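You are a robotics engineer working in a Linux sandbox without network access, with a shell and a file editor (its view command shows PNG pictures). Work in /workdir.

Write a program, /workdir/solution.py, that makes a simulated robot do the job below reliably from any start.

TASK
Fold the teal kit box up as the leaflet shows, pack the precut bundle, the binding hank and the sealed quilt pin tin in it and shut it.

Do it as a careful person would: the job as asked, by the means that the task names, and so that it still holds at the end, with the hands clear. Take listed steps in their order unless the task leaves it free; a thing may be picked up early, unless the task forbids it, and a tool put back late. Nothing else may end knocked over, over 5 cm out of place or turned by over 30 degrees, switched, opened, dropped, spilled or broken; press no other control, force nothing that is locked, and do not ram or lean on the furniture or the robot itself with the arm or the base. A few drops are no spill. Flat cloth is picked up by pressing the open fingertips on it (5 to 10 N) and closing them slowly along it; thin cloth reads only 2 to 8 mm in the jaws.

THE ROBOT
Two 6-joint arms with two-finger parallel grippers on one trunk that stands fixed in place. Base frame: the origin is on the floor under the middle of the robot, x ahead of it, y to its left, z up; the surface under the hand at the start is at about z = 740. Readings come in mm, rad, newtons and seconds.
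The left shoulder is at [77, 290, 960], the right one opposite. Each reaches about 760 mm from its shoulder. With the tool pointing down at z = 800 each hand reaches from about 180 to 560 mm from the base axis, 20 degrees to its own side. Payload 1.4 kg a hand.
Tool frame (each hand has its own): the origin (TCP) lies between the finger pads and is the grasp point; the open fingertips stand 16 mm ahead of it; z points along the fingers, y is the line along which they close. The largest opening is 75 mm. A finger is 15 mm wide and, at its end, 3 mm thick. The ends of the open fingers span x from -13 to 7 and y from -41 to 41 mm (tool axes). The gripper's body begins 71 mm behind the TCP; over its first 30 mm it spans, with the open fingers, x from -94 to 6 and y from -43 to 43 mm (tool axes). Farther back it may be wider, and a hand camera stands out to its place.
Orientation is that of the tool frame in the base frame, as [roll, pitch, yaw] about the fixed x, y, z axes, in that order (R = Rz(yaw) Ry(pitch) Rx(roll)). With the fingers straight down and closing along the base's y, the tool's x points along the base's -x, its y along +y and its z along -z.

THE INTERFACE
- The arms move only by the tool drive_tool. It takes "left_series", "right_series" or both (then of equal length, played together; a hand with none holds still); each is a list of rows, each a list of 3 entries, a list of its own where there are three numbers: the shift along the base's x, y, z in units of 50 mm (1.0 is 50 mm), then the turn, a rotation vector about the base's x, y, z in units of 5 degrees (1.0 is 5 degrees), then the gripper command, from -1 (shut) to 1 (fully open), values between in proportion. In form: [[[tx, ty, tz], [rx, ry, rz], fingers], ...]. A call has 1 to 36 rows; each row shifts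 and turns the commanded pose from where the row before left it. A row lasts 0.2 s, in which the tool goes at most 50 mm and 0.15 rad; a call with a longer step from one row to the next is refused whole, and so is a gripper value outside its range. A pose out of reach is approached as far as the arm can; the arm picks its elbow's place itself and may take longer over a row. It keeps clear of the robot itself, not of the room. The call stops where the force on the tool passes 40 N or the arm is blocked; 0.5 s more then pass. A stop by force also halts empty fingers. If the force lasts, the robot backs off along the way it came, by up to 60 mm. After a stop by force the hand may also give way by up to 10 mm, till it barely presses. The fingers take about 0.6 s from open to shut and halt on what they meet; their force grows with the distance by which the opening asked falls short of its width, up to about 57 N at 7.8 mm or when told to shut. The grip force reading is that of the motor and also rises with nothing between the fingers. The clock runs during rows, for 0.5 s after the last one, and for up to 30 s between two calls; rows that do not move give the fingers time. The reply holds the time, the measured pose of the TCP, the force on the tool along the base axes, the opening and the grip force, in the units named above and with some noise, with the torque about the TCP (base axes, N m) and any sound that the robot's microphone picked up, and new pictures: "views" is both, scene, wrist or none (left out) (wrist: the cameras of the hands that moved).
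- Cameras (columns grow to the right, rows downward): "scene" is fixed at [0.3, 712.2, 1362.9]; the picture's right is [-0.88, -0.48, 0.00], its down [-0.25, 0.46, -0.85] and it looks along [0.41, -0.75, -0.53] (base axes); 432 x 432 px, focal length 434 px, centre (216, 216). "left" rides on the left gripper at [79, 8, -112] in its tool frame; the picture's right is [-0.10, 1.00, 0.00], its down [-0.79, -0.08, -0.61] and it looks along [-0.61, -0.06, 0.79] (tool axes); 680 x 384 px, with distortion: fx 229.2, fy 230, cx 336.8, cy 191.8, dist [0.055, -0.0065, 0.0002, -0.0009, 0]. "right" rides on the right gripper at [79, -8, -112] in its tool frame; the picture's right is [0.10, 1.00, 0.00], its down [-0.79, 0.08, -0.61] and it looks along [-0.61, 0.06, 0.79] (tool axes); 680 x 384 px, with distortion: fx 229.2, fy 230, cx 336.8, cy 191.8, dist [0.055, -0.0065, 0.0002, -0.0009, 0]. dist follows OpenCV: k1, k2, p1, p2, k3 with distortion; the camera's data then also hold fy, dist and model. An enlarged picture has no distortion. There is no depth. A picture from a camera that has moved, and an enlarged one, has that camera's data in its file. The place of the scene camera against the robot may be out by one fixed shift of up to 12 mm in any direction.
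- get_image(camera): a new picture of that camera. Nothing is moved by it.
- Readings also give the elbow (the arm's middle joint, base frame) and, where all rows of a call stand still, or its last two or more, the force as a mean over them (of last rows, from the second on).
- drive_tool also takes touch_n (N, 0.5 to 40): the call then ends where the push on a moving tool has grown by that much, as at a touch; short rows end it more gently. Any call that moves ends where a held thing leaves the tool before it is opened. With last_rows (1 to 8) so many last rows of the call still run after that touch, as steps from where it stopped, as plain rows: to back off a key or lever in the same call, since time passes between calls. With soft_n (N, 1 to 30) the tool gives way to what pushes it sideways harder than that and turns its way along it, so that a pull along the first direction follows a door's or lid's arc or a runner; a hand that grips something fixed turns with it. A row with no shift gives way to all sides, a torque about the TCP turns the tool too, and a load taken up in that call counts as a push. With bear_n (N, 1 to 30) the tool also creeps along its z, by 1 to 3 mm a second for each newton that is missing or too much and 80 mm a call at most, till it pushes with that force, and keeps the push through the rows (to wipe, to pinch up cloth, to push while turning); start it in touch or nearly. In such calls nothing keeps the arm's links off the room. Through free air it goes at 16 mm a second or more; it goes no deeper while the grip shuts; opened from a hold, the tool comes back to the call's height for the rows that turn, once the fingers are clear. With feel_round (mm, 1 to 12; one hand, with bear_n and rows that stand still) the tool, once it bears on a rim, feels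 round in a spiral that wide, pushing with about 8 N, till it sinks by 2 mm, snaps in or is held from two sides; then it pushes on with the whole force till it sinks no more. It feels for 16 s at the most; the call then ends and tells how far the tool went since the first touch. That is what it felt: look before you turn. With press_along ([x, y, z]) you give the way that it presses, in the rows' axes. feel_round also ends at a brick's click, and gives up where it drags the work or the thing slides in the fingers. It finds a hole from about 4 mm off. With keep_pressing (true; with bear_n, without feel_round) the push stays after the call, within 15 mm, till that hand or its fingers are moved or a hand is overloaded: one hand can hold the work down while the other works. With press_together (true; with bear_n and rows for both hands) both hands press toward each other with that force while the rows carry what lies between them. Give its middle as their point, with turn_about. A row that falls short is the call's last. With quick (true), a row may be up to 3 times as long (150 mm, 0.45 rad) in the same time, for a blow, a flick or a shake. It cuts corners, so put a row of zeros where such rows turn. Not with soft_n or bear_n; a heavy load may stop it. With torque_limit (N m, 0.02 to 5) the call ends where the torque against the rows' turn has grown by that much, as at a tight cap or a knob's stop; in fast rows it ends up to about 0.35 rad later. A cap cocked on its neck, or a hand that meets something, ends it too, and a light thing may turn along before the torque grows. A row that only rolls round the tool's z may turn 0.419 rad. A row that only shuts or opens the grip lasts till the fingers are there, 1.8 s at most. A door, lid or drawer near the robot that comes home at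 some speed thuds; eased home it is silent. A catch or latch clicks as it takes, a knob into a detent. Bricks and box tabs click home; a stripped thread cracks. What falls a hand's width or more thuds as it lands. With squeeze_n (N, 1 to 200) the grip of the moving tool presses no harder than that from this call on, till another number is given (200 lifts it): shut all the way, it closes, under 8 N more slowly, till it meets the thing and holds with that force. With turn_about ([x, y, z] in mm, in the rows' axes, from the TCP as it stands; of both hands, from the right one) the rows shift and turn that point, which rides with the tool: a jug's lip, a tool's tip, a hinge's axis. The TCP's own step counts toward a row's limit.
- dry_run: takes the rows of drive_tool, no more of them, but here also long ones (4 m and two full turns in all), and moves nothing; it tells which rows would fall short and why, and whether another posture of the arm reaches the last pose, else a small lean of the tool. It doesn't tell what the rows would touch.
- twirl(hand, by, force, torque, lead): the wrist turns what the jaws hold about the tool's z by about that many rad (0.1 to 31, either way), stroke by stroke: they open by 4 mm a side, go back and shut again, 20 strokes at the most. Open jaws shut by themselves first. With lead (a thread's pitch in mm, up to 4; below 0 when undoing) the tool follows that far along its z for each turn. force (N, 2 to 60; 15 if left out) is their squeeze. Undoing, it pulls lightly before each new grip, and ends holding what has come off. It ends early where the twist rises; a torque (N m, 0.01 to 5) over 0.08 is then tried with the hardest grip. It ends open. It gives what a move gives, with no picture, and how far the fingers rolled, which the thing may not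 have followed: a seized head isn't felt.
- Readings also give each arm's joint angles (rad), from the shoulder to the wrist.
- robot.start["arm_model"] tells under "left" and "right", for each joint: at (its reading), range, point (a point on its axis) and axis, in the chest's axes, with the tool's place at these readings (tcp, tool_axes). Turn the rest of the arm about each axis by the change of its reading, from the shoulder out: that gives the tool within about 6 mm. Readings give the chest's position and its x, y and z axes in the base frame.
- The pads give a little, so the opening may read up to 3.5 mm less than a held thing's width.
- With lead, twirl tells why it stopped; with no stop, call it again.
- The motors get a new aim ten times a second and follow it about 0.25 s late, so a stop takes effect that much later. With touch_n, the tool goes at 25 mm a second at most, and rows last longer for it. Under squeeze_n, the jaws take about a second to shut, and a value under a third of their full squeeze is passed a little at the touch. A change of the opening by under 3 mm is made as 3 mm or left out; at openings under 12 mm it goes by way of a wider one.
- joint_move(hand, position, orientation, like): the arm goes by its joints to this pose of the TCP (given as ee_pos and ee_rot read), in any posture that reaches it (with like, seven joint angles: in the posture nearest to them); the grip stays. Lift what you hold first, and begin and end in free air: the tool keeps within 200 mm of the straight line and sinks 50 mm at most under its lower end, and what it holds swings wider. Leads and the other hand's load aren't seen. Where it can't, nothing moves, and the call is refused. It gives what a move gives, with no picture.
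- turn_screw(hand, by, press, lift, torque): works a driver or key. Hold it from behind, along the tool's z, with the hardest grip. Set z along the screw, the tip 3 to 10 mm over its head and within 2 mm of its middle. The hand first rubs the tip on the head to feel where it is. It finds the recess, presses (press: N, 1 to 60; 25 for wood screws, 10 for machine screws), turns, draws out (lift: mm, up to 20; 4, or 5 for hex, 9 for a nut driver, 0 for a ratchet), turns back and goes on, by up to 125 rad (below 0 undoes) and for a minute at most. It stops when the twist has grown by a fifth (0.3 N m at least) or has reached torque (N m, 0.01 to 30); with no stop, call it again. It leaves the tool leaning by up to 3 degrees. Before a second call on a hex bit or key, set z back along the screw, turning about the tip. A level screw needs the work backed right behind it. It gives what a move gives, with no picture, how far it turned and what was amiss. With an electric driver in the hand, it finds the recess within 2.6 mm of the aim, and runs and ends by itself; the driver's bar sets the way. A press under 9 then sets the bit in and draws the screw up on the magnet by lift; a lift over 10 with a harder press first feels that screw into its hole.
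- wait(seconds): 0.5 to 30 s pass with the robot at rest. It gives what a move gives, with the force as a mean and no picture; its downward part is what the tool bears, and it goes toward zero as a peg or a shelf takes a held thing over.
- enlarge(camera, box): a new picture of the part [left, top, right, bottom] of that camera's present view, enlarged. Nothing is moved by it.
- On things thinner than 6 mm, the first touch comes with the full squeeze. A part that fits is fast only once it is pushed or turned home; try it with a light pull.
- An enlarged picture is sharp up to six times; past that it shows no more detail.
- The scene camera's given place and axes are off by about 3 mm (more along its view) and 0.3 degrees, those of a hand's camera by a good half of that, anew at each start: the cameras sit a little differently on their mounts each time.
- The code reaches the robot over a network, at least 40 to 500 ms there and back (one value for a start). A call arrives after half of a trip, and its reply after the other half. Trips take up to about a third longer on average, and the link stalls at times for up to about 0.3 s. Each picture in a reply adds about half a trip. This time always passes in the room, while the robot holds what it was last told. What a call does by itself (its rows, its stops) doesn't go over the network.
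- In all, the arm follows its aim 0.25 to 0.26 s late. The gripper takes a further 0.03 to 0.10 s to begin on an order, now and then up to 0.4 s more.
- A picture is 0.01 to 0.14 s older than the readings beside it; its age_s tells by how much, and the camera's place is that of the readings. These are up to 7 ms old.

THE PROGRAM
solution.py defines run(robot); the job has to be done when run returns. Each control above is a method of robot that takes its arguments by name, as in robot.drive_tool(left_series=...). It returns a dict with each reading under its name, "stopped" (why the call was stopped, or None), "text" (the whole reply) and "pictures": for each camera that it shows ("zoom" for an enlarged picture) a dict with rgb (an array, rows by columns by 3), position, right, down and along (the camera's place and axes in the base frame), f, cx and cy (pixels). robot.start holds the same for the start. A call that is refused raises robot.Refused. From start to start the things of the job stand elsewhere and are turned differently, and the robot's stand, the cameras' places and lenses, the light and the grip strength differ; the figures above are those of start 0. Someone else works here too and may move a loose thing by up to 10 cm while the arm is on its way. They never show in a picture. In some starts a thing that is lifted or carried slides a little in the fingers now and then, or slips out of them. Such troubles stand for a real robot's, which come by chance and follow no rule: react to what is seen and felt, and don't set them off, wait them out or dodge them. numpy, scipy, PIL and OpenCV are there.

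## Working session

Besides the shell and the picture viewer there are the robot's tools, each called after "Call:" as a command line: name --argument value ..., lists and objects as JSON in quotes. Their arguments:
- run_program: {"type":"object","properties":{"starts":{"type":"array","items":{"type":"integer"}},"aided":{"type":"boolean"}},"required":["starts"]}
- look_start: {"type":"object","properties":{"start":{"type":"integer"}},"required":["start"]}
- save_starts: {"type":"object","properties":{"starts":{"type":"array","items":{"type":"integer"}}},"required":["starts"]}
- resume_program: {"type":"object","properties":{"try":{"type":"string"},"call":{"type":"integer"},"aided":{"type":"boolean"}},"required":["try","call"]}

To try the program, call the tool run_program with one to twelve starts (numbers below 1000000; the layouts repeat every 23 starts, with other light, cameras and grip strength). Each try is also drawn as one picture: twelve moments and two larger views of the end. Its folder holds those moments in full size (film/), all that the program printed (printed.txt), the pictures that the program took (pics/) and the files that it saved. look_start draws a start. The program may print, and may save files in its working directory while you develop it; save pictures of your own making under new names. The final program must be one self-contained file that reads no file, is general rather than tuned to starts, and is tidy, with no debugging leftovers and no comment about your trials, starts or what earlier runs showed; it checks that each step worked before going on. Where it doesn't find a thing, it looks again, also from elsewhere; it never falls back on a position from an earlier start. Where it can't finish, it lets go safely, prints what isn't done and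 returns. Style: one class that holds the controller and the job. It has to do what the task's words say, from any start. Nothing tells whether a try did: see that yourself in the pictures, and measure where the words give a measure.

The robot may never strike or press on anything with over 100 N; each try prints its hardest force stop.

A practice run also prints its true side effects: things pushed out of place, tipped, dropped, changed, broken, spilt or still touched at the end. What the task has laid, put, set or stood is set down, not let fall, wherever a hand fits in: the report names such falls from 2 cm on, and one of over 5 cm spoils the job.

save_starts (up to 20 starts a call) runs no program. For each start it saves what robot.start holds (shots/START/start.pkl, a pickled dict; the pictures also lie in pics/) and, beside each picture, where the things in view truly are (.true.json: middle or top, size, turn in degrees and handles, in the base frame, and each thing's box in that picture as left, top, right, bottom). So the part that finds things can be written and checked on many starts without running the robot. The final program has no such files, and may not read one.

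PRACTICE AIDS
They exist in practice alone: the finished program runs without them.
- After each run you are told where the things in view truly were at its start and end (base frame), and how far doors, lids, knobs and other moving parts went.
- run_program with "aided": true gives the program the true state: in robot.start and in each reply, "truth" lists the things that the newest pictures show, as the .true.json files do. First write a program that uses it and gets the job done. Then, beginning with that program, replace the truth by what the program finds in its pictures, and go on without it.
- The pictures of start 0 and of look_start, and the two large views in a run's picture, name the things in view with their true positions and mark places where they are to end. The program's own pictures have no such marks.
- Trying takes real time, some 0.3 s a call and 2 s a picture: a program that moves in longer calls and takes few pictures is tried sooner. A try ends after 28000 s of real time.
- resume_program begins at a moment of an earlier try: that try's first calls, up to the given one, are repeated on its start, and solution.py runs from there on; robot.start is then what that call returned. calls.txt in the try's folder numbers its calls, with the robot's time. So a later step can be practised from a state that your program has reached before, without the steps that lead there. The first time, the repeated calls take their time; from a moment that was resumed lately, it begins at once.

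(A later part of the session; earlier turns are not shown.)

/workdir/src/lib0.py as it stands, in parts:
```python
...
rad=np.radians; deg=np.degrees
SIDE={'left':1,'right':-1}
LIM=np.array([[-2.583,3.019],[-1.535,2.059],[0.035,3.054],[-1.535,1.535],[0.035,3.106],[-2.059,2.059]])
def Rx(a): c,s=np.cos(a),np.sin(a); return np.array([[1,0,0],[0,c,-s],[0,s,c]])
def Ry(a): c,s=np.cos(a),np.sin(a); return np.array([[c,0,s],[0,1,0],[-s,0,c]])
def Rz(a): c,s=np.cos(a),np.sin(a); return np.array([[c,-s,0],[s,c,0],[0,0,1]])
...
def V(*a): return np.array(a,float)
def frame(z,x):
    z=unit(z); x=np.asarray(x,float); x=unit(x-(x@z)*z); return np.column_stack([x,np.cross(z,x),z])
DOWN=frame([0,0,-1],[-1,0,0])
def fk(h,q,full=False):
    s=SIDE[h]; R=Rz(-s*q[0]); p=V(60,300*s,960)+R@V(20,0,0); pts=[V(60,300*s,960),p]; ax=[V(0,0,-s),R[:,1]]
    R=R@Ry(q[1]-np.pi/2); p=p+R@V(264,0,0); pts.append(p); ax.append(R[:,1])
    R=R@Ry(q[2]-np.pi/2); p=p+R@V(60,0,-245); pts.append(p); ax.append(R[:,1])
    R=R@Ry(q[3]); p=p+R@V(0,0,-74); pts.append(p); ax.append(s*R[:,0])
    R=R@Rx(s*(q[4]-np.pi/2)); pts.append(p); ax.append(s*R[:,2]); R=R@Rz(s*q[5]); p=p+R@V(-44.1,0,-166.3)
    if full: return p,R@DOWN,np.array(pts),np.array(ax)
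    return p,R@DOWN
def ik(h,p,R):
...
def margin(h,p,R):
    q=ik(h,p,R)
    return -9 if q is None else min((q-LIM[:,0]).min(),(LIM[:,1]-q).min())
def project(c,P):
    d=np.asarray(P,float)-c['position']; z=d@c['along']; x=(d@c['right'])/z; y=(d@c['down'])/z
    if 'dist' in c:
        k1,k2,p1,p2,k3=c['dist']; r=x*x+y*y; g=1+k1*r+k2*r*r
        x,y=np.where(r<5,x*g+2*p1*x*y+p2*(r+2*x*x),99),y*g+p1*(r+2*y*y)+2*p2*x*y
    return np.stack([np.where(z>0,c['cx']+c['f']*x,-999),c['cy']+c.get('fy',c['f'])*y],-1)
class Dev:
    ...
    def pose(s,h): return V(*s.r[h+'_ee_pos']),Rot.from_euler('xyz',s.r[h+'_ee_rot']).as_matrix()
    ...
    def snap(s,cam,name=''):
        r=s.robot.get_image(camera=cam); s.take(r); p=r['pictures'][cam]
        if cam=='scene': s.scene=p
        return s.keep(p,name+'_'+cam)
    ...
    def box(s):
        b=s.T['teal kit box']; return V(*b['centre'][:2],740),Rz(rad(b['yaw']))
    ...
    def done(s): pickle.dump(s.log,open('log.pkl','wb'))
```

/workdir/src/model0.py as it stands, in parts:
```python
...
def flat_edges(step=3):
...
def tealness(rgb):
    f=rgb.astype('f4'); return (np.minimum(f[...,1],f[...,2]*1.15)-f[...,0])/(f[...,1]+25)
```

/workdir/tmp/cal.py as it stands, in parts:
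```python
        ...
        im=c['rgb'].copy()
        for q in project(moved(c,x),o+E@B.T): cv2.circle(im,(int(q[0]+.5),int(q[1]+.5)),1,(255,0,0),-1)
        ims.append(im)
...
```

View /workdir/tmp/a.png

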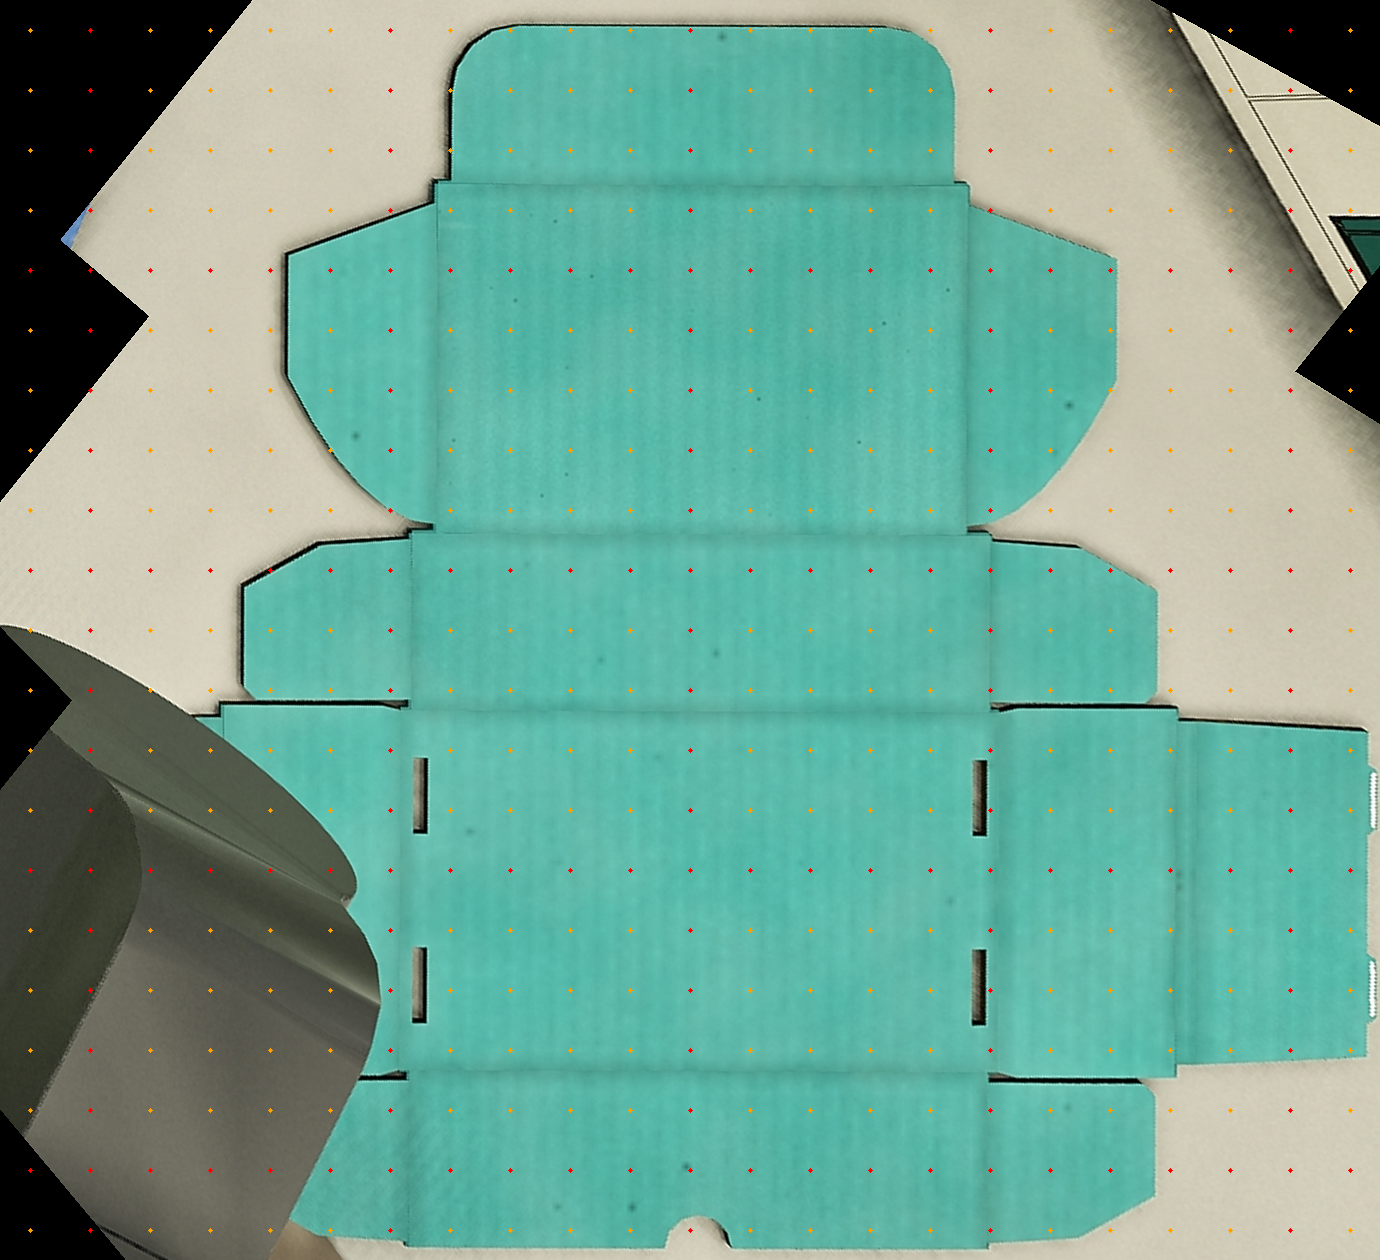

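```bash
cd /workdir; sed -i 's/for q in project(moved(c,x),o+E@B.T): cv2/for q in np.clip(project(moved(c,x),o+E@B.T),-50,999): cv2/' tmp/cal.py; python3 tmp/cal.py runs/009_start13 | tail -22 | cut -c1-110
cat > tmp/err.py <<'E'
exec(open('/workdir/src/lib0.py').read())
import sys
from scipy.optimize import least_squares
np.set_printoptions(precision=2)
out=pickle.load(open(sys.argv[1]+'/cal.pkl','rb'))
for h in SIDE:
    D=[o for o in out if o[0]==h and o[4]>150 and o[5]<.4]
    def model(x,o,use):
        q=o[1]; dq=np.zeros(6)
        if 'q' in use: dq=dq+x[:6]/57.3
        if 'b' in use: dq=dq+x[18:24]/57.3*np.sign(o[6]-q)
        if 'g' in use:
            p,R,pts,ax=fk(h,q,True); dq=dq+x[24:30]/57.3*np.array([ax[i]@np.cross(p-R[:,2]*100-R[:,0]*44-pts[i],[0,0,-1])/300 for i in range(6)])
        p,R=fk(h,q+dq)
        if 't' in use: p=p+R@x[6:9]; R=R@Rot.from_rotvec(x[9:12]/57.3).as_matrix()
        if 'w' in use: p=p+x[12:15]+V(-1,0,0)*0+np.cross(V(0,0,x[17]/57.3),p-V(494,54,740)); R=Rz(x[17]/57.3)@R
        if 'r' in use: R=Rot.from_rotvec(V(x[15],x[16],0)/57.3).as_matrix()@R
        return np.r_[p-o[2],deg(Rot.from_matrix(R@o[3].T).as_rotvec())*3]
    for use in ['q','qt','qtw','twr','qtwb','qtwbg']:
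        r=least_squares(lambda x:np.r_[np.concatenate([model(x,o,use) for o in D]),x*.05],np.zeros(30),loss='soft_l1')
        e=r.fun[:-30].reshape(-1,6)
        print(h,use,len(D),'rms',np.sqrt((e**2).mean(0))/[1,1,1,3,3,3],r.x[np.abs(r.x)>1e-4])
E
python3 tmp/err.py runs/009_start13
```

```text
r 267 0.29 dp [ 6.  -2.8 -5.4] dr [-1.6  0.4  2.8] dq [-0.5  1.2 -0.9 -0.2 -0.4 -3.7]
r 223 0.24 dp [ 2.  -1.2 -2. ] dr [ 0.6 -0.8  2.8] dq [-0.1  0.8 -1.   0.2 -0.2 -3. ]
r 290 0.24 dp [ 2.7 -2.6 -4.8] dr [ 0.1 -0.9  2.8] dq [-0.2  0.9 -0.7 -0.1 -0.1 -3.2]
r 242 0.21 dp [ 0.9 -1.8 -4.7] dr [-0.3 -1.1  3. ] dq [-0.1  1.  -1.1  0.2 -0.3 -3.4]
r 239 0.35 dp [ 0.6 -4.2 -5.6] dr [-0.8 -0.7  3.1] dq [-0.3  0.5  0.3 -0.8  0.1 -3.6]
r 165 0.36 dp [ 16.  -13.2  -6.9] dr [-1.2  0.4  4.7] dq [-2.8  2.  -2.2 -0.1 -3.6 -6.8]
r 108 0.23 dp [ 0.4 -0.8 -0.4] dr [-0.8  0.8  2.9] dq [ 0.1  0.6 -0.8  0.2  0.3 -3. ]
r 332 0.21 dp [ 2.5 -0.7 -3.7] dr [ 0.  -1.4  2.8] dq [ 0.   1.  -1.1  0.3 -0.  -3.2]
r 293 0.23 dp [ 2.5 -4.5 -6.1] dr [-0.9 -0.8  3.1] dq [-0.4  0.4  0.4 -0.8 -0.3 -3.7]
r 340 0.19 dp [ 4.8 -4.4 -6. ] dr [-0.1 -1.   2.7] dq [-0.5  1.3 -1.4  0.5  0.2 -3.4]
r 297 0.21 dp [ 3.8 -4.  -5.8] dr [-0.6 -0.4  3.1] dq [-0.5  1.3 -1.   0.4 -0.1 -3.7]
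r 299 0.24 dp [ 4.6 -1.3 -3.8] dr [ 0.4 -0.2  2.9] dq [-0.2  1.2 -1.2  0.  -0.  -3.2]
r 259 0.38 dp [ 5.6 -3.3 -2.8] dr [-1.8  1.4  2.4] dq [-0.8  1.1 -1.1  0.2 -0.7 -3.8]
r 323 0.24 dp [ 3.3  2.7 -1.5] dr [-0.6  0.2  3.1] dq [ 0.1  1.  -1.2  0.7 -0.2 -3. ]
r 161 0.21 dp [ 6.5  0.9 -2.9] dr [0.6 0.3 2.6] dq [-0.3  1.  -1.2  0.1  0.1 -3. ]
r 243 0.25 dp [ 3.2 -0.9 -2.8] dr [-0.4  0.7  3.2] dq [-0.1  1.  -0.8 -0.2 -0.1 -3.4]
r 325 0.23 dp [ 1.7 -0.9 -2. ] dr [-0.7 -0.9  3.4] dq [-0.   0.8 -0.8  0.1 -0.1 -3.6]
r 161 0.16 dp [ 2.4 -4.  -0.9] dr [-0.6  1.1  2.7] dq [-0.6  0.8 -1.3  0.8 -0.8 -3.4]
r 357 0.4 dp [ 2.9  3.5 -3.5] dr [-1.2 -1.4  3. ] dq [ 0.8  1.1 -1.1  0.2  1.1 -2.6]
r 263 0.24 dp [ 5.6  0.9 -3.4] dr [ 0.1 -0.2  3. ] dq [-0.2  1.1 -1.   0.  -0.2 -3.2]
r 258 0.21 dp [ 4.8  0.  -5.6] dr [-0.8  0.5  2.9] dq [-0.4  1.2 -0.5 -0.3 -0.2 -3.3]
r 238 0.25 dp [ 1.1 -0.9 -2.2] dr [-1.1  0.8  3.3] dq [-0.2  0.7 -0.8  0.1 -0.7 -3.6]
left q 21 rms [1.99 3.07 1.45 0.39 0.39 0.22] [ 0.57  1.38 -1.91  1.9   2.74  1.61]
left qt 21 rms [1.77 2.87 1.37 0.37 0.38 0.23] [ 0.5   1.23 -1.64  1.81  2.63  1.19 -1.94 -1.13 -0.01 -0.19 -0.   -0.32]
left qtw 21 rms [1.21 1.56 0.88 0.36 0.39 0.24] [ 0.51 -0.47  1.67  0.41  2.7   1.5  -0.82 -1.84 -2.7  -0.15 -0.16 -0.08 10.3  -4.46 -0.57 -0.05]
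left twr 21 rms [2.02 2.34 2.66 0.35 0.69 0.41] [-0.57 -1.17 -1.12 -0.34  0.1  -0.96  2.73  2.57 -2.03  2.84  0.18  0.12]
left qtwb 21 rms [1.18 1.11 0.83 0.34 0.41 0.2 ] [ 0.54 -0.51  1.47  0.59  2.71  1.4  -0.63 -1.56 -2.27 -0.15 -0.09 -0.2   9.72 -4.58 -1.18 -0.06 -0.15 -0.04 -0.13 -0.03 -0.07 -0.07]
left qtwbg 21 rms [0.86 1.   0.84 0.29 0.4  0.2 ] [ 0.46 -0.25  0.83  0.69  2.82  1.4  -0.49 -1.74 -1.17 -0.04 -0.02 -0.07  8.26 -4.43 -0.07 -0.01 -0.17 -0.03 -0.07  0.02 -0.14 -0.09 -0.01  0.25  2.44 -1.81  0.15]
right q 20 rms [3.1  2.62 1.48 0.26 0.26 0.53] [-0.34  1.02 -0.92  0.1  -0.26 -3.45]
right qt 20 rms [2.93 2.6  1.51 0.25 0.27 0.53] [-0.31  0.81 -0.91  0.29 -0.27 -2.2  -0.44 -1.29  1.55  0.01 -0.   -1.2 ]
right qtw 20 rms [2.93 2.49 1.6  0.24 0.29 0.53] [-0.24  0.11 -0.04  0.22 -0.23 -2.23 -0.4  -1.47  0.46 -0.04 -0.07 -1.08  2.89  1.79 -2.44  0.04]
right twr 20 rms [2.94 2.58 1.71 0.25 0.25 0.54] [-0.31 -3.15  0.41 -0.13  0.11 -3.27  3.34  0.05 -3.04 -0.04  0.1  -0.15]
right qtwb 20 rms [3.29 2.52 1.44 0.22 0.25 0.47] [-0.13  0.12  0.14 -0.13 -0.19 -2.34 -0.4  -1.81  0.8  -0.03 -0.03 -0.94  3.09  1.91 -0.62  0.05 -0.13 -0.08 -0.2  -0.03 -0.04 -0.18]
right qtwbg 20 rms [3.26 2.41 1.34 0.25 0.23 0.46] [-0.14 -1.46  0.51 -0.   -0.1  -2.18 -0.64 -1.41  2.1  -0.14  0.05 -1.08  3.66  2.33 -2.37  0.07 -0.12 -0.09 -0.14 -0.02 -0.02 -0.17  0.68 -0.09  1.6   1.5   0.3 ]
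```

```bash
cd /workdir; cat > tmp/id.py <<'E'
exec(open('/workdir/src/lib0.py').read())
np.set_printoptions(precision=1)
L=pickle.load(open('runs/009_start13/log.pkl','rb'))
def grav(h,q):
    p,R,pts,ax=fk(h,q,True)
    M=[(1.4,(pts[1]+pts[2])/2,1),(1.0,(pts[2]+pts[3])/2,2),(.45,(pts[3]+pts[4])/2,3),(.4,pts[4],4),(.7,pts[4]+R[:,2]*65,5)]
    return np.array([sum(ax[i]@np.cross(c-pts[i],[0,0,-9.81*m])/1000 for m,c,k in M if k>=i) for i in range(6)])
for h in SIDE:
    D=[];S=[];qp=None;cp=None;G=[];C=[]
    for r in L:
        q=np.delete(V(*r[h+'_joint angles']),2); qc=ik(h,*r['cmd'][h])
        if cp is not None and np.abs(qc-cp).max()>1e-4:
            D.append(qc-q);S.append(q-qp);G.append(grav(h,q));C.append(qc-cp)
        qp=q;cp=qc
    D,G,S,C=map(np.array,(D,G,S,C))
    print(h)
    for i in range(6):
        m=(np.abs(S[:,i])>.008)&(np.abs(C[:,i])<.09); s=np.sign(S[m,i]); g=G[m,i]
        A=np.c_[s,s*np.abs(g),g,np.ones(m.sum())]; k=np.linalg.lstsq(A,D[m,i],rcond=None)[0]
        print(i,m.sum(),'g',V(g.min(),g.max()),'k(mrad)',k*1000,'res',((A@k-D[m,i]).std()*1000).round(1))
        if i in(1,2): print(sorted([(round(a,1),int(b*1000)) for a,b in zip(g.tolist(),D[m,i])]))
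E
python3 tmp/id.py
```

```text
left
0 49 g [0. 0.] k(mrad) [7.1 0.  0.  0.2] res 2.1
1 27 g [ 6.7 12.1] k(mrad) [17.5  0.6 -1.   7.3] res 7.2
[(6.7, -22), (6.8, -23), (6.9, -23), (7.0, -20), (7.4, -22), (8.2, -28), (8.2, -24), (8.2, -20), (8.3, -28), (8.3, 18), (8.7, 25), (8.9, -24), (8.9, 9), (8.9, 21), (8.9, 21), (9.1, -27), (9.5, -28), (9.9, -35), (10.1, -29), (10.2, -27), (10.3, 19), (10.3, 21), (11.1, 18), (11.2, 18), (11.4, 25), (11.9, 19), (12.1, 19)]
2 47 g [4.  5.5] k(mrad) [ -1.5   2.3   4.6 -17.6] res 8.0
[(4.0, 13), (4.1, 8), (4.2, -14), (4.2, 3), (4.3, 6), (4.3, 15), (4.4, -11), (4.4, 0), (4.4, 5), (4.4, 6), (4.4, 12), (4.4, 17), (4.5, -4), (4.5, 8), (4.5, 8), (4.5, 18), (4.6, -11), (4.6, 10), (4.6, 11), (4.6, 12), (4.6, 24), (4.7, -18), (4.7, -5), (4.7, -2), (4.7, -2), (4.7, 12), (4.7, 17), (4.8, -14), (4.8, -14), (4.8, 1), (4.8, 17), (4.9, -13), (4.9, -10), (4.9, -8), (4.9, -4), (4.9, 15), (4.9, 24), (5.0, -7), (5.0, -2), (5.0, 5), (5.0, 11), (5.1, -16), (5.1, -8), (5.2, 12), (5.3, 9), (5.5, 0), (5.5, 25)]
3 48 g [-0.4  0.8] k(mrad) [  5.2  11.7 -10.   -4.5] res 4.6
4 49 g [-0.3  0.2] k(mrad) [ 10.6  22.4 -10.5  -0.3] res 3.5
5 45 g [-0.  0.] k(mrad) [9.9 0.  0.  4.3] res 3.0
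right
0 50 g [0. 0.] k(mrad) [4.8 0.  0.  0.8] res 1.5
1 27 g [ 7.3 12.5] k(mrad) [-9.   2.7  0.6  0. ] res 14.6
[(7.3, -14), (9.4, 24), (9.6, 25), (9.9, -18), (10.0, -28), (10.2, 19), (10.2, 25), (10.3, 24), (10.3, 24), (10.3, 29), (10.4, 19), (10.4, 21), (11.0, 35), (11.1, -30), (11.1, -25), (11.2, 32), (11.2, 36), (11.3, -30), (11.4, 30), (11.5, -27), (11.7, -2), (11.7, 28), (12.3, 15), (12.3, 36), (12.4, -22), (12.4, 40), (12.5, -22)]
2 40 g [4.2 5.7] k(mrad) [ 34.9  -4.6 -11.3  30.7] res 11.3
[(4.2, -11), (4.2, -3), (4.3, -3), (4.3, 1), (4.4, -35), (4.4, -2), (4.4, -2), (4.4, 0), (4.6, -19), (4.6, -4), (4.7, -7), (4.7, -1), (4.8, -33), (4.9, -51), (4.9, -42), (4.9, -12), (5.0, -14), (5.0, -1), (5.0, 0), (5.1, -48), (5.1, -36), (5.1, -34), (5.1, -30), (5.1, -20), (5.1, -3), (5.2, -31), (5.2, -15), (5.3, -56), (5.3, -55), (5.3, -30), (5.3, -30), (5.3, -21), (5.3, -15), (5.3, -12), (5.3, -5), (5.3, -2), (5.4, -39), (5.6, -11), (5.7, -54), (5.7, -44)]
3 49 g [-0.4  0.8] k(mrad) [10.7  0.1  8.4 15.4] res 10.5
4 46 g [-0.3  0.3] k(mrad) [ 10.5  13.4 -12.2  -1. ] res 2.8
5 44 g [-0.  0.] k(mrad) [10.8  0.  -0.  -2.8] res 2.4
```

```bash
cd /workdir
cat > src/lib1.py <<'E'
from scipy.optimize import least_squares
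import base64
KP=V(80,80,80,10,10,10)
FRIC=V(6,22,15,10,13,11)/1000
E_,N_=flat_edges()
def moved(c,x):
    R=Rot.from_rotvec(x[3:]).as_matrix(); return c|{'position':c['position']+x[:3],'right':R@c['right'],'down':R@c['down'],'along':R@c['along']}
def pnp(c,o,B):
    T=cv2.GaussianBlur(tealness(c['rgb']),(0,0),.6); x=np.zeros(6); P=o+E_@B.T; Pn=o+(E_+N_*.5)@B.T
    lev=np.percentile(T[T>.15],50)
    for rng_ in (24,16,10,6,4,3,3):
        cc=moved(c,x); u=project(cc,P); n=project(cc,Pn)-u; n/=np.linalg.norm(n,axis=1)[:,None]+1e-9
        s=np.arange(-rng_-2,rng_+2.1,.25); S=(u[:,None]+n[:,None]*s[None,:,None]).astype('f4')
        prof=cv2.remap(T,S[...,0],S[...,1],cv2.INTER_LINEAR,borderValue=np.nan)
        g=prof[:,:-8]-prof[:,8:]; g=np.nan_to_num(g); k=np.argmax(g*np.exp(-.5*(s[4:-4]/rng_)**2),1); off=s[4:-4][k]; st=g[np.arange(len(k)),k]
        m=u+n*off[:,None]
        ok=(st>lev*.3)&~((m[:,1]>155+np.abs(m[:,0]-337)*.9-8)&(np.abs(m[:,0]-337)<140))
        r=least_squares(lambda x:((project(moved(c,x),P[ok])-m[ok])*n[ok]).sum(1),x,loss='cauchy',f_scale=rng_/8,x_scale=[1,1,1,.004,.004,.004]); x=r.x
    return x,r.fun,ok
def jac(h,q,P):
    p,R,pts,ax=fk(h,q,True); return np.cross(ax,P-pts)
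TIP=V(0,0,16)
class Ctl(Dev):
    def __init__(s,robot,state=None):
        s.robot=robot; s.r=robot.start; s.log=[]; s.T={}
        if state: s.__dict__.update(pickle.loads(base64.b64decode(state)))
        else:
            s.n=0; s.calls=0; s.scene={k:v for k,v in robot.start['pictures']['scene'].items() if k!='rgb'}
            s.qc={h:s.q(h) for h in SIDE}; s.qd={h:s.q(h) for h in SIDE}; s.g={h:s.r[h+'_gripper_width'] for h in SIDE}
            s.lag={h:np.array([-FRIC,FRIC]) for h in SIDE}; s.off={h:np.zeros(6) for h in SIDE}; s.cal={h:np.zeros(12) for h in SIDE}; s.Fd={h:np.zeros(3) for h in SIDE}
        s.take(robot.start)
    @property
    def cmd(s): return {h:fk(h,s.qc[h]) for h in SIDE}
    def take(s,r):
        Dev.take(s,r)
        if r is not s.robot.start: s.calls+=1
    def mark(s,name):
        st={k:v for k,v in s.__dict__.items() if k not in('robot','r','log')}; st['scene']={k:v for k,v in s.scene.items() if k!='rgb'}
        open(f'state_{name}.txt','w').write(base64.b64encode(pickle.dumps(st)).decode()); print('MARK',name,s.calls)
    def tfk(s,h,q,cal=None):
        c=s.cal[h] if cal is None else cal; p,R=fk(h,q+c[:6]); return p+c[6:9]+R@(TIP+c[9:12]),R
    def tik(s,h,p,R):
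        c=s.cal[h]; q=ik(h,p-c[6:9]-R@(TIP+c[9:12]),R); return None if q is None else q-c[:6]
    def at(s,h): return s.tfk(h,s.q(h))
    def aim(s,h): return s.tfk(h,s.qd[h])
    def marg(s,h,p,R):
        q=s.tik(h,p,R); return -9 if q is None else min((q-LIM[:,0]).min(),(LIM[:,1]-q).min())
    def go(s,left=None,right=None,v=100,w=0.5,hold=1,learn=False,fix=0,**kw):
        """waypoints (tip,R,g,F)"""
        W={h:(x if isinstance(x,list) else [x]) for h,x in (('left',left),('right',right)) if x is not None}
        n=max(len(x) for x in W.values()); path={h:[] for h in W}
        cur={h:[*s.aim(h),s.g[h],s.Fd[h]] for h in W}
        for k in range(n):
            seg={}; m=1
            for h,x in W.items():
                t=tuple(x[min(k,len(x)-1)]); t=t+(None,)*(4-len(t)); t=[c if a is None else np.asarray(a,float) for a,c in zip(t,cur[h])]
                dp=t[0]-cur[h][0]; dr=Rot.from_matrix(t[1]@cur[h][1].T).as_rotvec()
                m=max(m,np.linalg.norm(dp)/(v*.2),np.linalg.norm(dr)/(w*.2),np.linalg.norm(t[3]-cur[h][3])/3); seg[h]=(dp,dr,t)
            m=int(np.ceil(m-1e-6))
            for h,(dp,dr,t) in seg.items():
                c=cur[h]
                for f in np.arange(1,m+1)/m:
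                    p=c[0]+dp*f; R=Rot.from_rotvec(dr*f).as_matrix()@c[1]; q=s.tik(h,p,R)
                    if s.marg(h,p,R)<0.02: raise ValueError(f'unreachable {h} {p} {q}')
                    path[h].append((q,c[2]+(t[2]-c[2])*f,c[3]+(t[3]-c[3])*f,p))
                cur[h]=t
        out=s.play(path,hold,learn,**kw)
        for i in range(fix):
            bad=[h for h in W if np.linalg.norm(s.at(h)[0]-cur[h][0])>1.0 and not cur[h][3].any()]
            if not bad or out: break
            out=s.play({h:[path[h][-1]] for h in bad},1,True,measured=True)
        return out
    def play(s,path,hold,learn,measured=False,**kw):
        rows={}; Q={}; dirs={}; q0={}
        for h,pa in path.items():
            q0[h]=s.q(h); push=lambda q,F,p: jac(h,q,p)@F/1000/KP
            qs=np.array([(s.q(h) if measured or learn else s.qd[h]+push(s.qd[h],s.Fd[h],s.aim(h)[0]))]+[q+push(q,F,p) for q,g,F,p in pa])
            qc=qs[1:].copy(); dirs[h]=np.zeros(6,int)
            for j in range(6):
                d=np.sign(np.diff(qs[:,j])); off=np.clip(s.qc[h][j]-qs[0,j],*s.lag[h][:,j]) if measured or learn else s.off[h][j]; a=0
                while a<len(d):
                    b=a
                    while b+1<len(d) and d[b+1]*d[a]>=0: b+=1
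                    if abs(qs[b+1,j]-qs[a,j])>(.0015 if j<3 else .003):
                        sg=int(qs[b+1,j]>qs[a,j]); off=s.lag[h][sg,j]; dirs[h][j]=2*sg-1
                    qc[a:b+1,j]+=off; a=b+1
                s.off[h][j]=off
            qc=np.clip(qc,LIM[:,0]+.005,LIM[:,1]-.005)
            Q[h]=list(qc)+[qc[-1]]*hold; G=[a[1] for a in pa]+[pa[-1][1]]*hold; rows[h]=[]; prev=fk(h,s.qc[h])
            for q,g in zip(Q[h],G):
                nx=fk(h,q); rows[h].append([list((nx[0]-prev[0])/50),list(deg(Rot.from_matrix(nx[1]@prev[1].T).as_rotvec())/5),float(np.clip(g/37.5-1,-1,1))]); prev=nx
            s.qd[h]=pa[-1][0]; s.g[h]=float(pa[-1][1]); s.Fd[h]=pa[-1][2]
        N=len(rows[h]); big=any(np.linalg.norm(r[0])>.999 or np.linalg.norm(r[1])>1.71 for x in rows.values() for r in x)
        if big: kw['quick']=True
        for a in range(0,N,36):
            s.r=s.robot.drive_tool(**{h+'_series':rows[h][a:a+36] for h in rows},**kw); s.take(s.r)
            for h in rows: s.qc[h]=Q[h][min(a+36,N)-1]
            extra=[l for l in s.r['text'].split('\n') if not l.startswith(('left_','right_','chest','clock','left joints','right joints','truth'))]
            if extra: print('  >>',extra)
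            s.log.append({k:v for k,v in s.r.items() if k!='pictures'}|{'qc':dict(s.qc),'qd':dict(s.qd)})
            if s.r['stopped'] or 'out of reach' in s.r['text']:
                s.done(); raise RuntimeError(s.r['stopped'] or 'short')
        if learn:
            for h in rows:
                q=s.q(h)
                for j in range(6):
                    d=dirs[h][j]
                    if not d or s.Fd[h].any(): continue
                    k=(d+1)//2; lag=s.qc[h][j]-q[j]
                    if abs(q[j]-q0[h][j])>.001: s.lag[h][k,j]+=.6*(lag-s.lag[h][k,j])
                    else: s.lag[h][k,j]+=.7*(lag-s.lag[h][k,j])
    def show(s,h,tag=''):
        p,R=s.at(h); a,Ra=s.aim(h); o,B=s.box()
        print(f"{tag} {h[0]} p={B.T@(p-o)} err={B.T@(p-a)} rot={deg(Rot.from_matrix(R@Ra.T).as_rotvec()).round()} F={B.T@s.F(h)} w={s.r[h+'_gripper_width']}")
    def calibrate(s):
        o,B=s.box(); c=o+B@V(0,50,0)
        park={h:(V(260,k*400,1000),DOWN,0) for h,k in SIDE.items()}
        s.go(**park,learn=True)
        for h,k in SIDE.items():
            D=[]
            for dx,dy,z,yaw,tx,ty in [(0,80,880,0,0,.2),(-60,60,830,-50,.2,0),(40,120,820,-90,0,.3),(-40,-40,800,-60,-.4,.2),(20,0,800,0,.3,.4),(-100,40,830,20,-.2,-.1),(0,100,790,-110,-.2,-.2),(30,30,850,-20,0,.0)]:
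                p=V(c[0]+dx,c[1]+k*dy,z); R=Rx(-k*tx)@Ry(-ty)@Rz(k*rad(yaw))@DOWN
                if s.marg(h,p,R)<.06: print('skip',h,dx,dy); continue
                s.go(**{h:(p,R,0)},learn=True,hold=2); pic=s.snap(h,'cal'); x,res,ok=pnp(pic,o,B)
                pr,Rr=s.pose(h); dR=Rot.from_rotvec(x[3:]).as_matrix()
                if ok.sum()>150 and np.median(np.abs(res))<.4: D.append((s.q(h),pic['position']+x[:3]+dR@(pr+Rr@TIP-pic['position']),dR@Rr))
            def f(c):
                out=[c/V(*[.06]*6,6,6,6,1.5,1.5,1.5)]
                for q,p,R in D:
                    a,A=s.tfk(h,q,c); out.append(np.r_[a-p,deg(Rot.from_matrix(A@R.T).as_rotvec())*3])
                return np.concatenate(out)
            r=least_squares(f,np.zeros(12),loss='soft_l1'); s.cal[h]=r.x
            print(h,len(D),deg(r.x[:6]),r.x[6:],'rms',np.sqrt((r.fun[12:].reshape(-1,6)**2).mean(0)),'lag',(s.lag[h]*1000).round().tolist())
            s.go(**{h:park[h]},learn=True)
E
cat > mk.sh <<'E'
#!/bin/bash
# mk.sh exp.py [statefile]
cd /workdir
{ cat src/lib0.py src/model0.py src/lib1.py; if [ -n "$2" ]; then echo "STATE='$(cat $2)'"; else echo "STATE=None"; fi; cat $1; } > solution.py && python3 -m py_compile solution.py
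E
cat > src/e4.py <<'E'
def run(robot):
    d=Ctl(robot,STATE); d.calibrate(); d.mark('cal')
    o,B=d.box(); X,Y,Z=B.T
    def P(x,y,z): return o+B@V(x,y,z)
    Rr=frame(-Z-.35*X,-Y); Rl=frame(-Z,-X)
    d.go(right=(P(85,20,40),Rr,0),left=(P(-70,-135,40),Rl,0),learn=True); d.show('left');d.show('right')
    d.go(right=(P(85,20,12),Rr,0),left=(P(-70,-135,10),Rl,0),learn=True,fix=2); d.show('left');d.show('right')
    for z in range(8,-10,-2):
        d.go(right=(P(85,20,z+3),),left=(P(-70,-135,z),)); d.show('left',z);d.show('right',z)
    d.go(right=(P(85,20,3),),left=(P(-70,-135,0),))
    for F in (2,4,8,12):
        d.go(right=(None,None,None,-Z*F),left=(None,None,None,-Z*F),hold=3); d.show('left',F);d.show('right',F)
    d.snap('left'); d.snap('right')
    d.mark('touch')
    d.done()
E
./mk.sh src/e4.py
```

```text
(no output)
```

Call:
run_program --starts '[19]' --aided true

```text
start 19: the program crashed; ended at 18 s after 7 calls; force stops 0; side effects: none; picture: runs/010_start19/film.png
truly, at the start (base frame, mm): teal kit box middle [463.0, -45.0, 741.0], turned -81.0 degrees; precut bundle middle [567.0, -341.0, 749.0], turned 65.0 degrees; teal kit box inside top [466.0, -44.0, 743.0], turned -81.0 degrees; binding hank middle [555.0, 411.0, 748.0], turned -178.0 degrees; sealed quilt pin tin middle [630.0, -224.0, 748.0], turned -167.0 degrees; teal kit box left front ear middle [357.0, 61.0, 741.0], turned to -0.0 degrees (shut 90.0, open 0.0); teal kit box left wall top middle [437.0, 113.0, 741.0], turned to 0.0 degrees (shut 90.0, open 0.0); teal kit box left inner wall middle [432.0, 144.0, 741.0], turned to 0.0 degrees (shut 90.0, open 0.0); teal kit box left outer wall middle [442.0, 81.0, 741.0], turned to -0.0 degrees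 (shut 90.0, open 0.0); teal kit box right front ear middle [396.0, -178.0, 741.0], turned to -0.0 degrees (shut 90.0, open 0.0); teal kit box front wall middle [376.0, -59.0, 741.0], turned to 0.0 degrees (shut 90.0, open 0.0); teal kit box left back ear middle [529.0, 88.0, 741.0], turned to 0.0 degrees (shut 90.0, open 0.0); teal kit box right outer wall middle [483.0, -171.0, 741.0], turned to -0.0 degrees (shut 90.0, open 0.0); teal kit box right wall top middle [488.0, -203.0, 741.0], turned to 0.0 degrees (shut 90.0, open 0.0); teal kit box right inner wall middle [493.0, -234.0, 741.0], turned to 0.0 degrees (shut 90.0, open 0.0); teal kit box back wall middle [550.0, -31.0, 741.0], turned to -0.0 degrees (shut 90.0, open 0.0)
truly, at the end (base frame, mm): teal kit box middle [463.0, -45.0, 741.0], turned -81.0 degrees; precut bundle middle [567.0, -341.0, 749.0], turned 65.0 degrees; teal kit box inside top [466.0, -44.0, 743.0], turned -81.0 degrees; binding hank middle [555.0, 411.0, 748.0], turned -178.0 degrees; sealed quilt pin tin middle [630.0, -224.0, 748.0], turned -167.0 degrees; teal kit box back wall middle [550.0, -31.0, 741.0], turned to -0.0 degrees (shut 90.0, open 0.0); teal kit box lid middle [635.0, -17.0, 741.0], turned to -0.0 degrees (shut 90.0, open 0.0); teal kit box right back ear middle [568.0, -150.0, 741.0], turned to 0.0 degrees (shut 90.0, open 0.0); teal kit box left back ear middle [529.0, 88.0, 741.0], turned to 0.0 degrees (shut 90.0, open 0.0); teal kit box right outer wall middle [483.0, -171.0, 741.0], turned to -0.0 degrees (shut 90.0, open 0.0); teal kit box left outer wall middle [442.0, 81.0, 741.0], turned to -0.0 degrees (shut 90.0, open 0.0); teal kit box front wall middle [376.0, -59.0, 741.0], turned to 0.0 degrees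 (shut 90.0, open 0.0); teal kit box right lid wing middle [653.0, -124.0, 741.0], turned to 0.0 degrees (shut 90.0, open 0.0); teal kit box left lid wing middle [618.0, 90.0, 741.0], turned to 0.0 degrees (shut 90.0, open 0.0); teal kit box right wall top middle [488.0, -203.0, 741.0], turned to 0.0 degrees (shut 90.0, open 0.0); teal kit box left wall top middle [437.0, 113.0, 741.0], turned to 0.0 degrees (shut 90.0, open 0.0)
truly, parts that move: teal kit box left front ear turns from 90 (shut) to 0 (open) degrees: -0 at the start, -0 to -0 on the way, -0 at the end; teal kit box left wall top turns from 90 (shut) to 0 (open) degrees: 0 at the start, 0 to 0 on the way, 0 at the end; teal kit box left inner wall turns from 90 (shut) to 0 (open) degrees: 0 at the start, 0 to 0 on the way, 0 at the end; teal kit box left outer wall turns from 90 (shut) to 0 (open) degrees: -0 at the start, -0 to -0 on the way, -0 at the end; teal kit box right front ear turns from 90 (shut) to 0 (open) degrees: -0 at the start, -0 to -0 on the way, -0 at the end; teal kit box front wall turns from 90 (shut) to 0 (open) degrees: 0 at the start, 0 to 0 on the way, 0 at the end; teal kit box left back ear turns from 90 (shut) to 0 (open) degrees: 0 at the start, 0 to 0 on the way, 0 at the end; teal kit box right outer wall turns from 90 (shut) to 0 (open) degrees: -0 at the start, -0 to -0 on the way, -0 at the end
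skip left 0 80
skip left -40 -40
skip left -100 40
skip left 0 100
skip left 30 30
left 3 [ 0.6 -1.2  1.1 -3.3  0.7  1.3] [-11.4   4.1  -4.4  -3.8   0.8  -0.6] rms [0.7 1.3 0.5 0.3 0.8 0.7] lag [[-3.0, -33.0, -13.0, -15.0, -11.0, -9.0], [5.0, 18.0, 15.0, 7.0, 13.0, 13.0]]
Traceback (most recent call last):
  File "solution.py", line 277, in run
    d=Ctl(robot,STATE); d.calibrate(); d.mark('cal')
                        ~~~~~~~~~~~^^
  File "solution.py", line 274, in calibrate
    s.go(**{h:park[h]},learn=True)
    ~~~~^^^^^^^^^^^^^^^^^^^^^^^^^^
  File "solution.py", line 204, in go
    if s.marg(h,p,R)<0.02: raise ValueError(f'unreachable {h} {p} {q}')
                           ^^^^^^^^^^^^^^^^^^^^^^^^^^^^^^^^^^^^^^^^^^^^
ValueError: unreachable left [ 260.  400. 1000.] [-0.4  0.   1.7  1.5  1.6 -0.4]
```

```bash
cd /workdir; python3 - <<'E'
exec(open('/workdir/src/lib0.py').read())
print('pitch range (+ = pointing outward), tip radius from arm base; camera inward / outward / side')
for yaw in (0,90,115):
  for z in (742,800,860,920):
    s=f'yaw{yaw} z{z}: '
    for r in range(200,701,50):
        ok=[a for a in range(-60,100,2) if margin('left',V(60+r,300,z)-(Ry(-rad(a))@Rz(rad(yaw))@DOWN)[:,2]*16,Ry(-rad(a))@Rz(rad(yaw))@DOWN)>.03]
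        s+=f'{r}:[{min(ok)},{max(ok)}] ' if ok else f'{r}:- '
    print(s)
E
```

```text
pitch range (+ = pointing outward), tip radius from arm base; camera inward / outward / side
yaw0 z742: 200:[-58,30] 250:[-48,40] 300:[-38,54] 350:[-28,60] 400:[-18,64] 450:[-8,70] 500:[4,76] 550:[14,82] 600:[26,88] 650:[36,96] 700:[50,98] 
yaw0 z800: 200:[-52,36] 250:[-42,44] 300:[-34,56] 350:[-24,66] 400:[-16,70] 450:[-6,76] 500:[4,80] 550:[16,84] 600:[26,90] 650:[38,98] 700:[50,98] 
yaw0 z860: 200:[-42,52] 250:[-34,54] 300:[-26,62] 350:[-18,74] 400:[-10,78] 450:[-2,82] 500:[8,86] 550:[20,90] 600:[30,96] 650:[40,98] 700:[52,98] 
yaw0 z920: 200:[-28,62] 250:[-22,68] 300:[-16,72] 350:[-10,80] 400:[-2,86] 450:[4,88] 500:[14,92] 550:[24,96] 600:[34,98] 650:[44,98] 700:[56,98] 
yaw90 z742: 200:[-60,22] 250:[-50,34] 300:[-42,48] 350:[-34,54] 400:[-24,60] 450:[-16,66] 500:[-6,72] 550:[4,78] 600:[16,86] 650:[28,98] 700:[42,98] 
yaw90 z800: 200:[-52,28] 250:[-44,36] 300:[-36,48] 350:[-28,60] 400:[-20,66] 450:[-12,70] 500:[-4,76] 550:[6,82] 600:[18,88] 650:[28,98] 700:[42,98] 
yaw90 z860: 200:[-42,42] 250:[-34,46] 300:[-28,54] 350:[-22,68] 400:[-14,72] 450:[-8,76] 500:[0,80] 550:[10,86] 600:[20,92] 650:[32,98] 700:[44,98] 
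yaw90 z920: 200:[-24,62] 250:[-22,60] 300:[-18,64] 350:[-12,74] 400:[-8,80] 450:[-2,84] 500:[6,88] 550:[14,92] 600:[24,98] 650:[36,98] 700:[46,98] 
yaw115 z742: 200:[-60,16] 250:[-50,28] 300:[-42,46] 350:[-34,52] 400:[-28,58] 450:[-20,64] 500:[-10,70] 550:[0,76] 600:[12,86] 650:[24,98] 700:[36,98] 
yaw115 z800: 200:[-52,24] 250:[-44,32] 300:[-36,44] 350:[-30,58] 400:[-22,62] 450:[-16,68] 500:[-8,74] 550:[2,80] 600:[14,88] 650:[24,98] 700:[38,98] 
yaw115 z860: 200:[-40,38] 250:[-34,42] 300:[-28,50] 350:[-22,66] 400:[-16,70] 450:[-10,74] 500:[-2,78] 550:[6,84] 600:[16,92] 650:[28,98] 700:[40,98] 
yaw115 z920: 200:[-24,58] 250:[-20,54] 300:[-18,58] 350:[-14,70] 400:[-8,78] 450:[-4,80] 500:[2,84] 550:[10,90] 600:[20,96] 650:[32,98] 700:[42,98] 
```

```bash
cd /workdir
python3 - <<'E'
s=open('/workdir/src/lib1.py').read()
a=s.index("        park={h:(V(260,k*400,1000)"); b=s.index("                if s.marg(h,p,R)<.06")
s=s[:a]+"""        park={h:(V(300,k*380,930),nat(h,V(300,k*380,930),15),0) for h,k in SIDE.items()}
        s.go(**park,learn=True)
        for h,k in SIDE.items():
            D=[]
            for dx,dy,z,pitch,tilt,roll in [(-40,100,860,20,0,0),(-80,40,830,15,15,-50),(-20,120,810,12,-20,-90),(-60,-40,790,30,-10,-30),(-20,0,790,30,20,30),(-120,60,830,5,0,60),(-60,120,790,0,-15,90),(-30,30,850,30,0,10)]:
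                p=V(c[0]+dx,c[1]+k*dy,z); R=nat(h,p,pitch,tilt,roll)
"""+s[b:]
s=s.replace("TIP=V(0,0,16)","""TIP=V(0,0,16)
def nat(h,p,pitch,tilt=0,roll=0):
    k=SIDE[h]; return Rz(np.arctan2(p[1]-300*k,p[0]-60))@Ry(-rad(pitch))@Rx(k*rad(tilt))@Rz(k*rad(roll))@DOWN""")
open('/workdir/src/lib1.py','w').write(s)
E
sed -i 's/Rr=frame(-Z-.35\*X,-Y); Rl=frame(-Z,-X)/Rr=frame(-Z-.35*X+.2*Y,-Y); Rl=frame(-Z+.1*X,-X)/' src/e4.py; ./mk.sh src/e4.py
```

```text
(no output)
```

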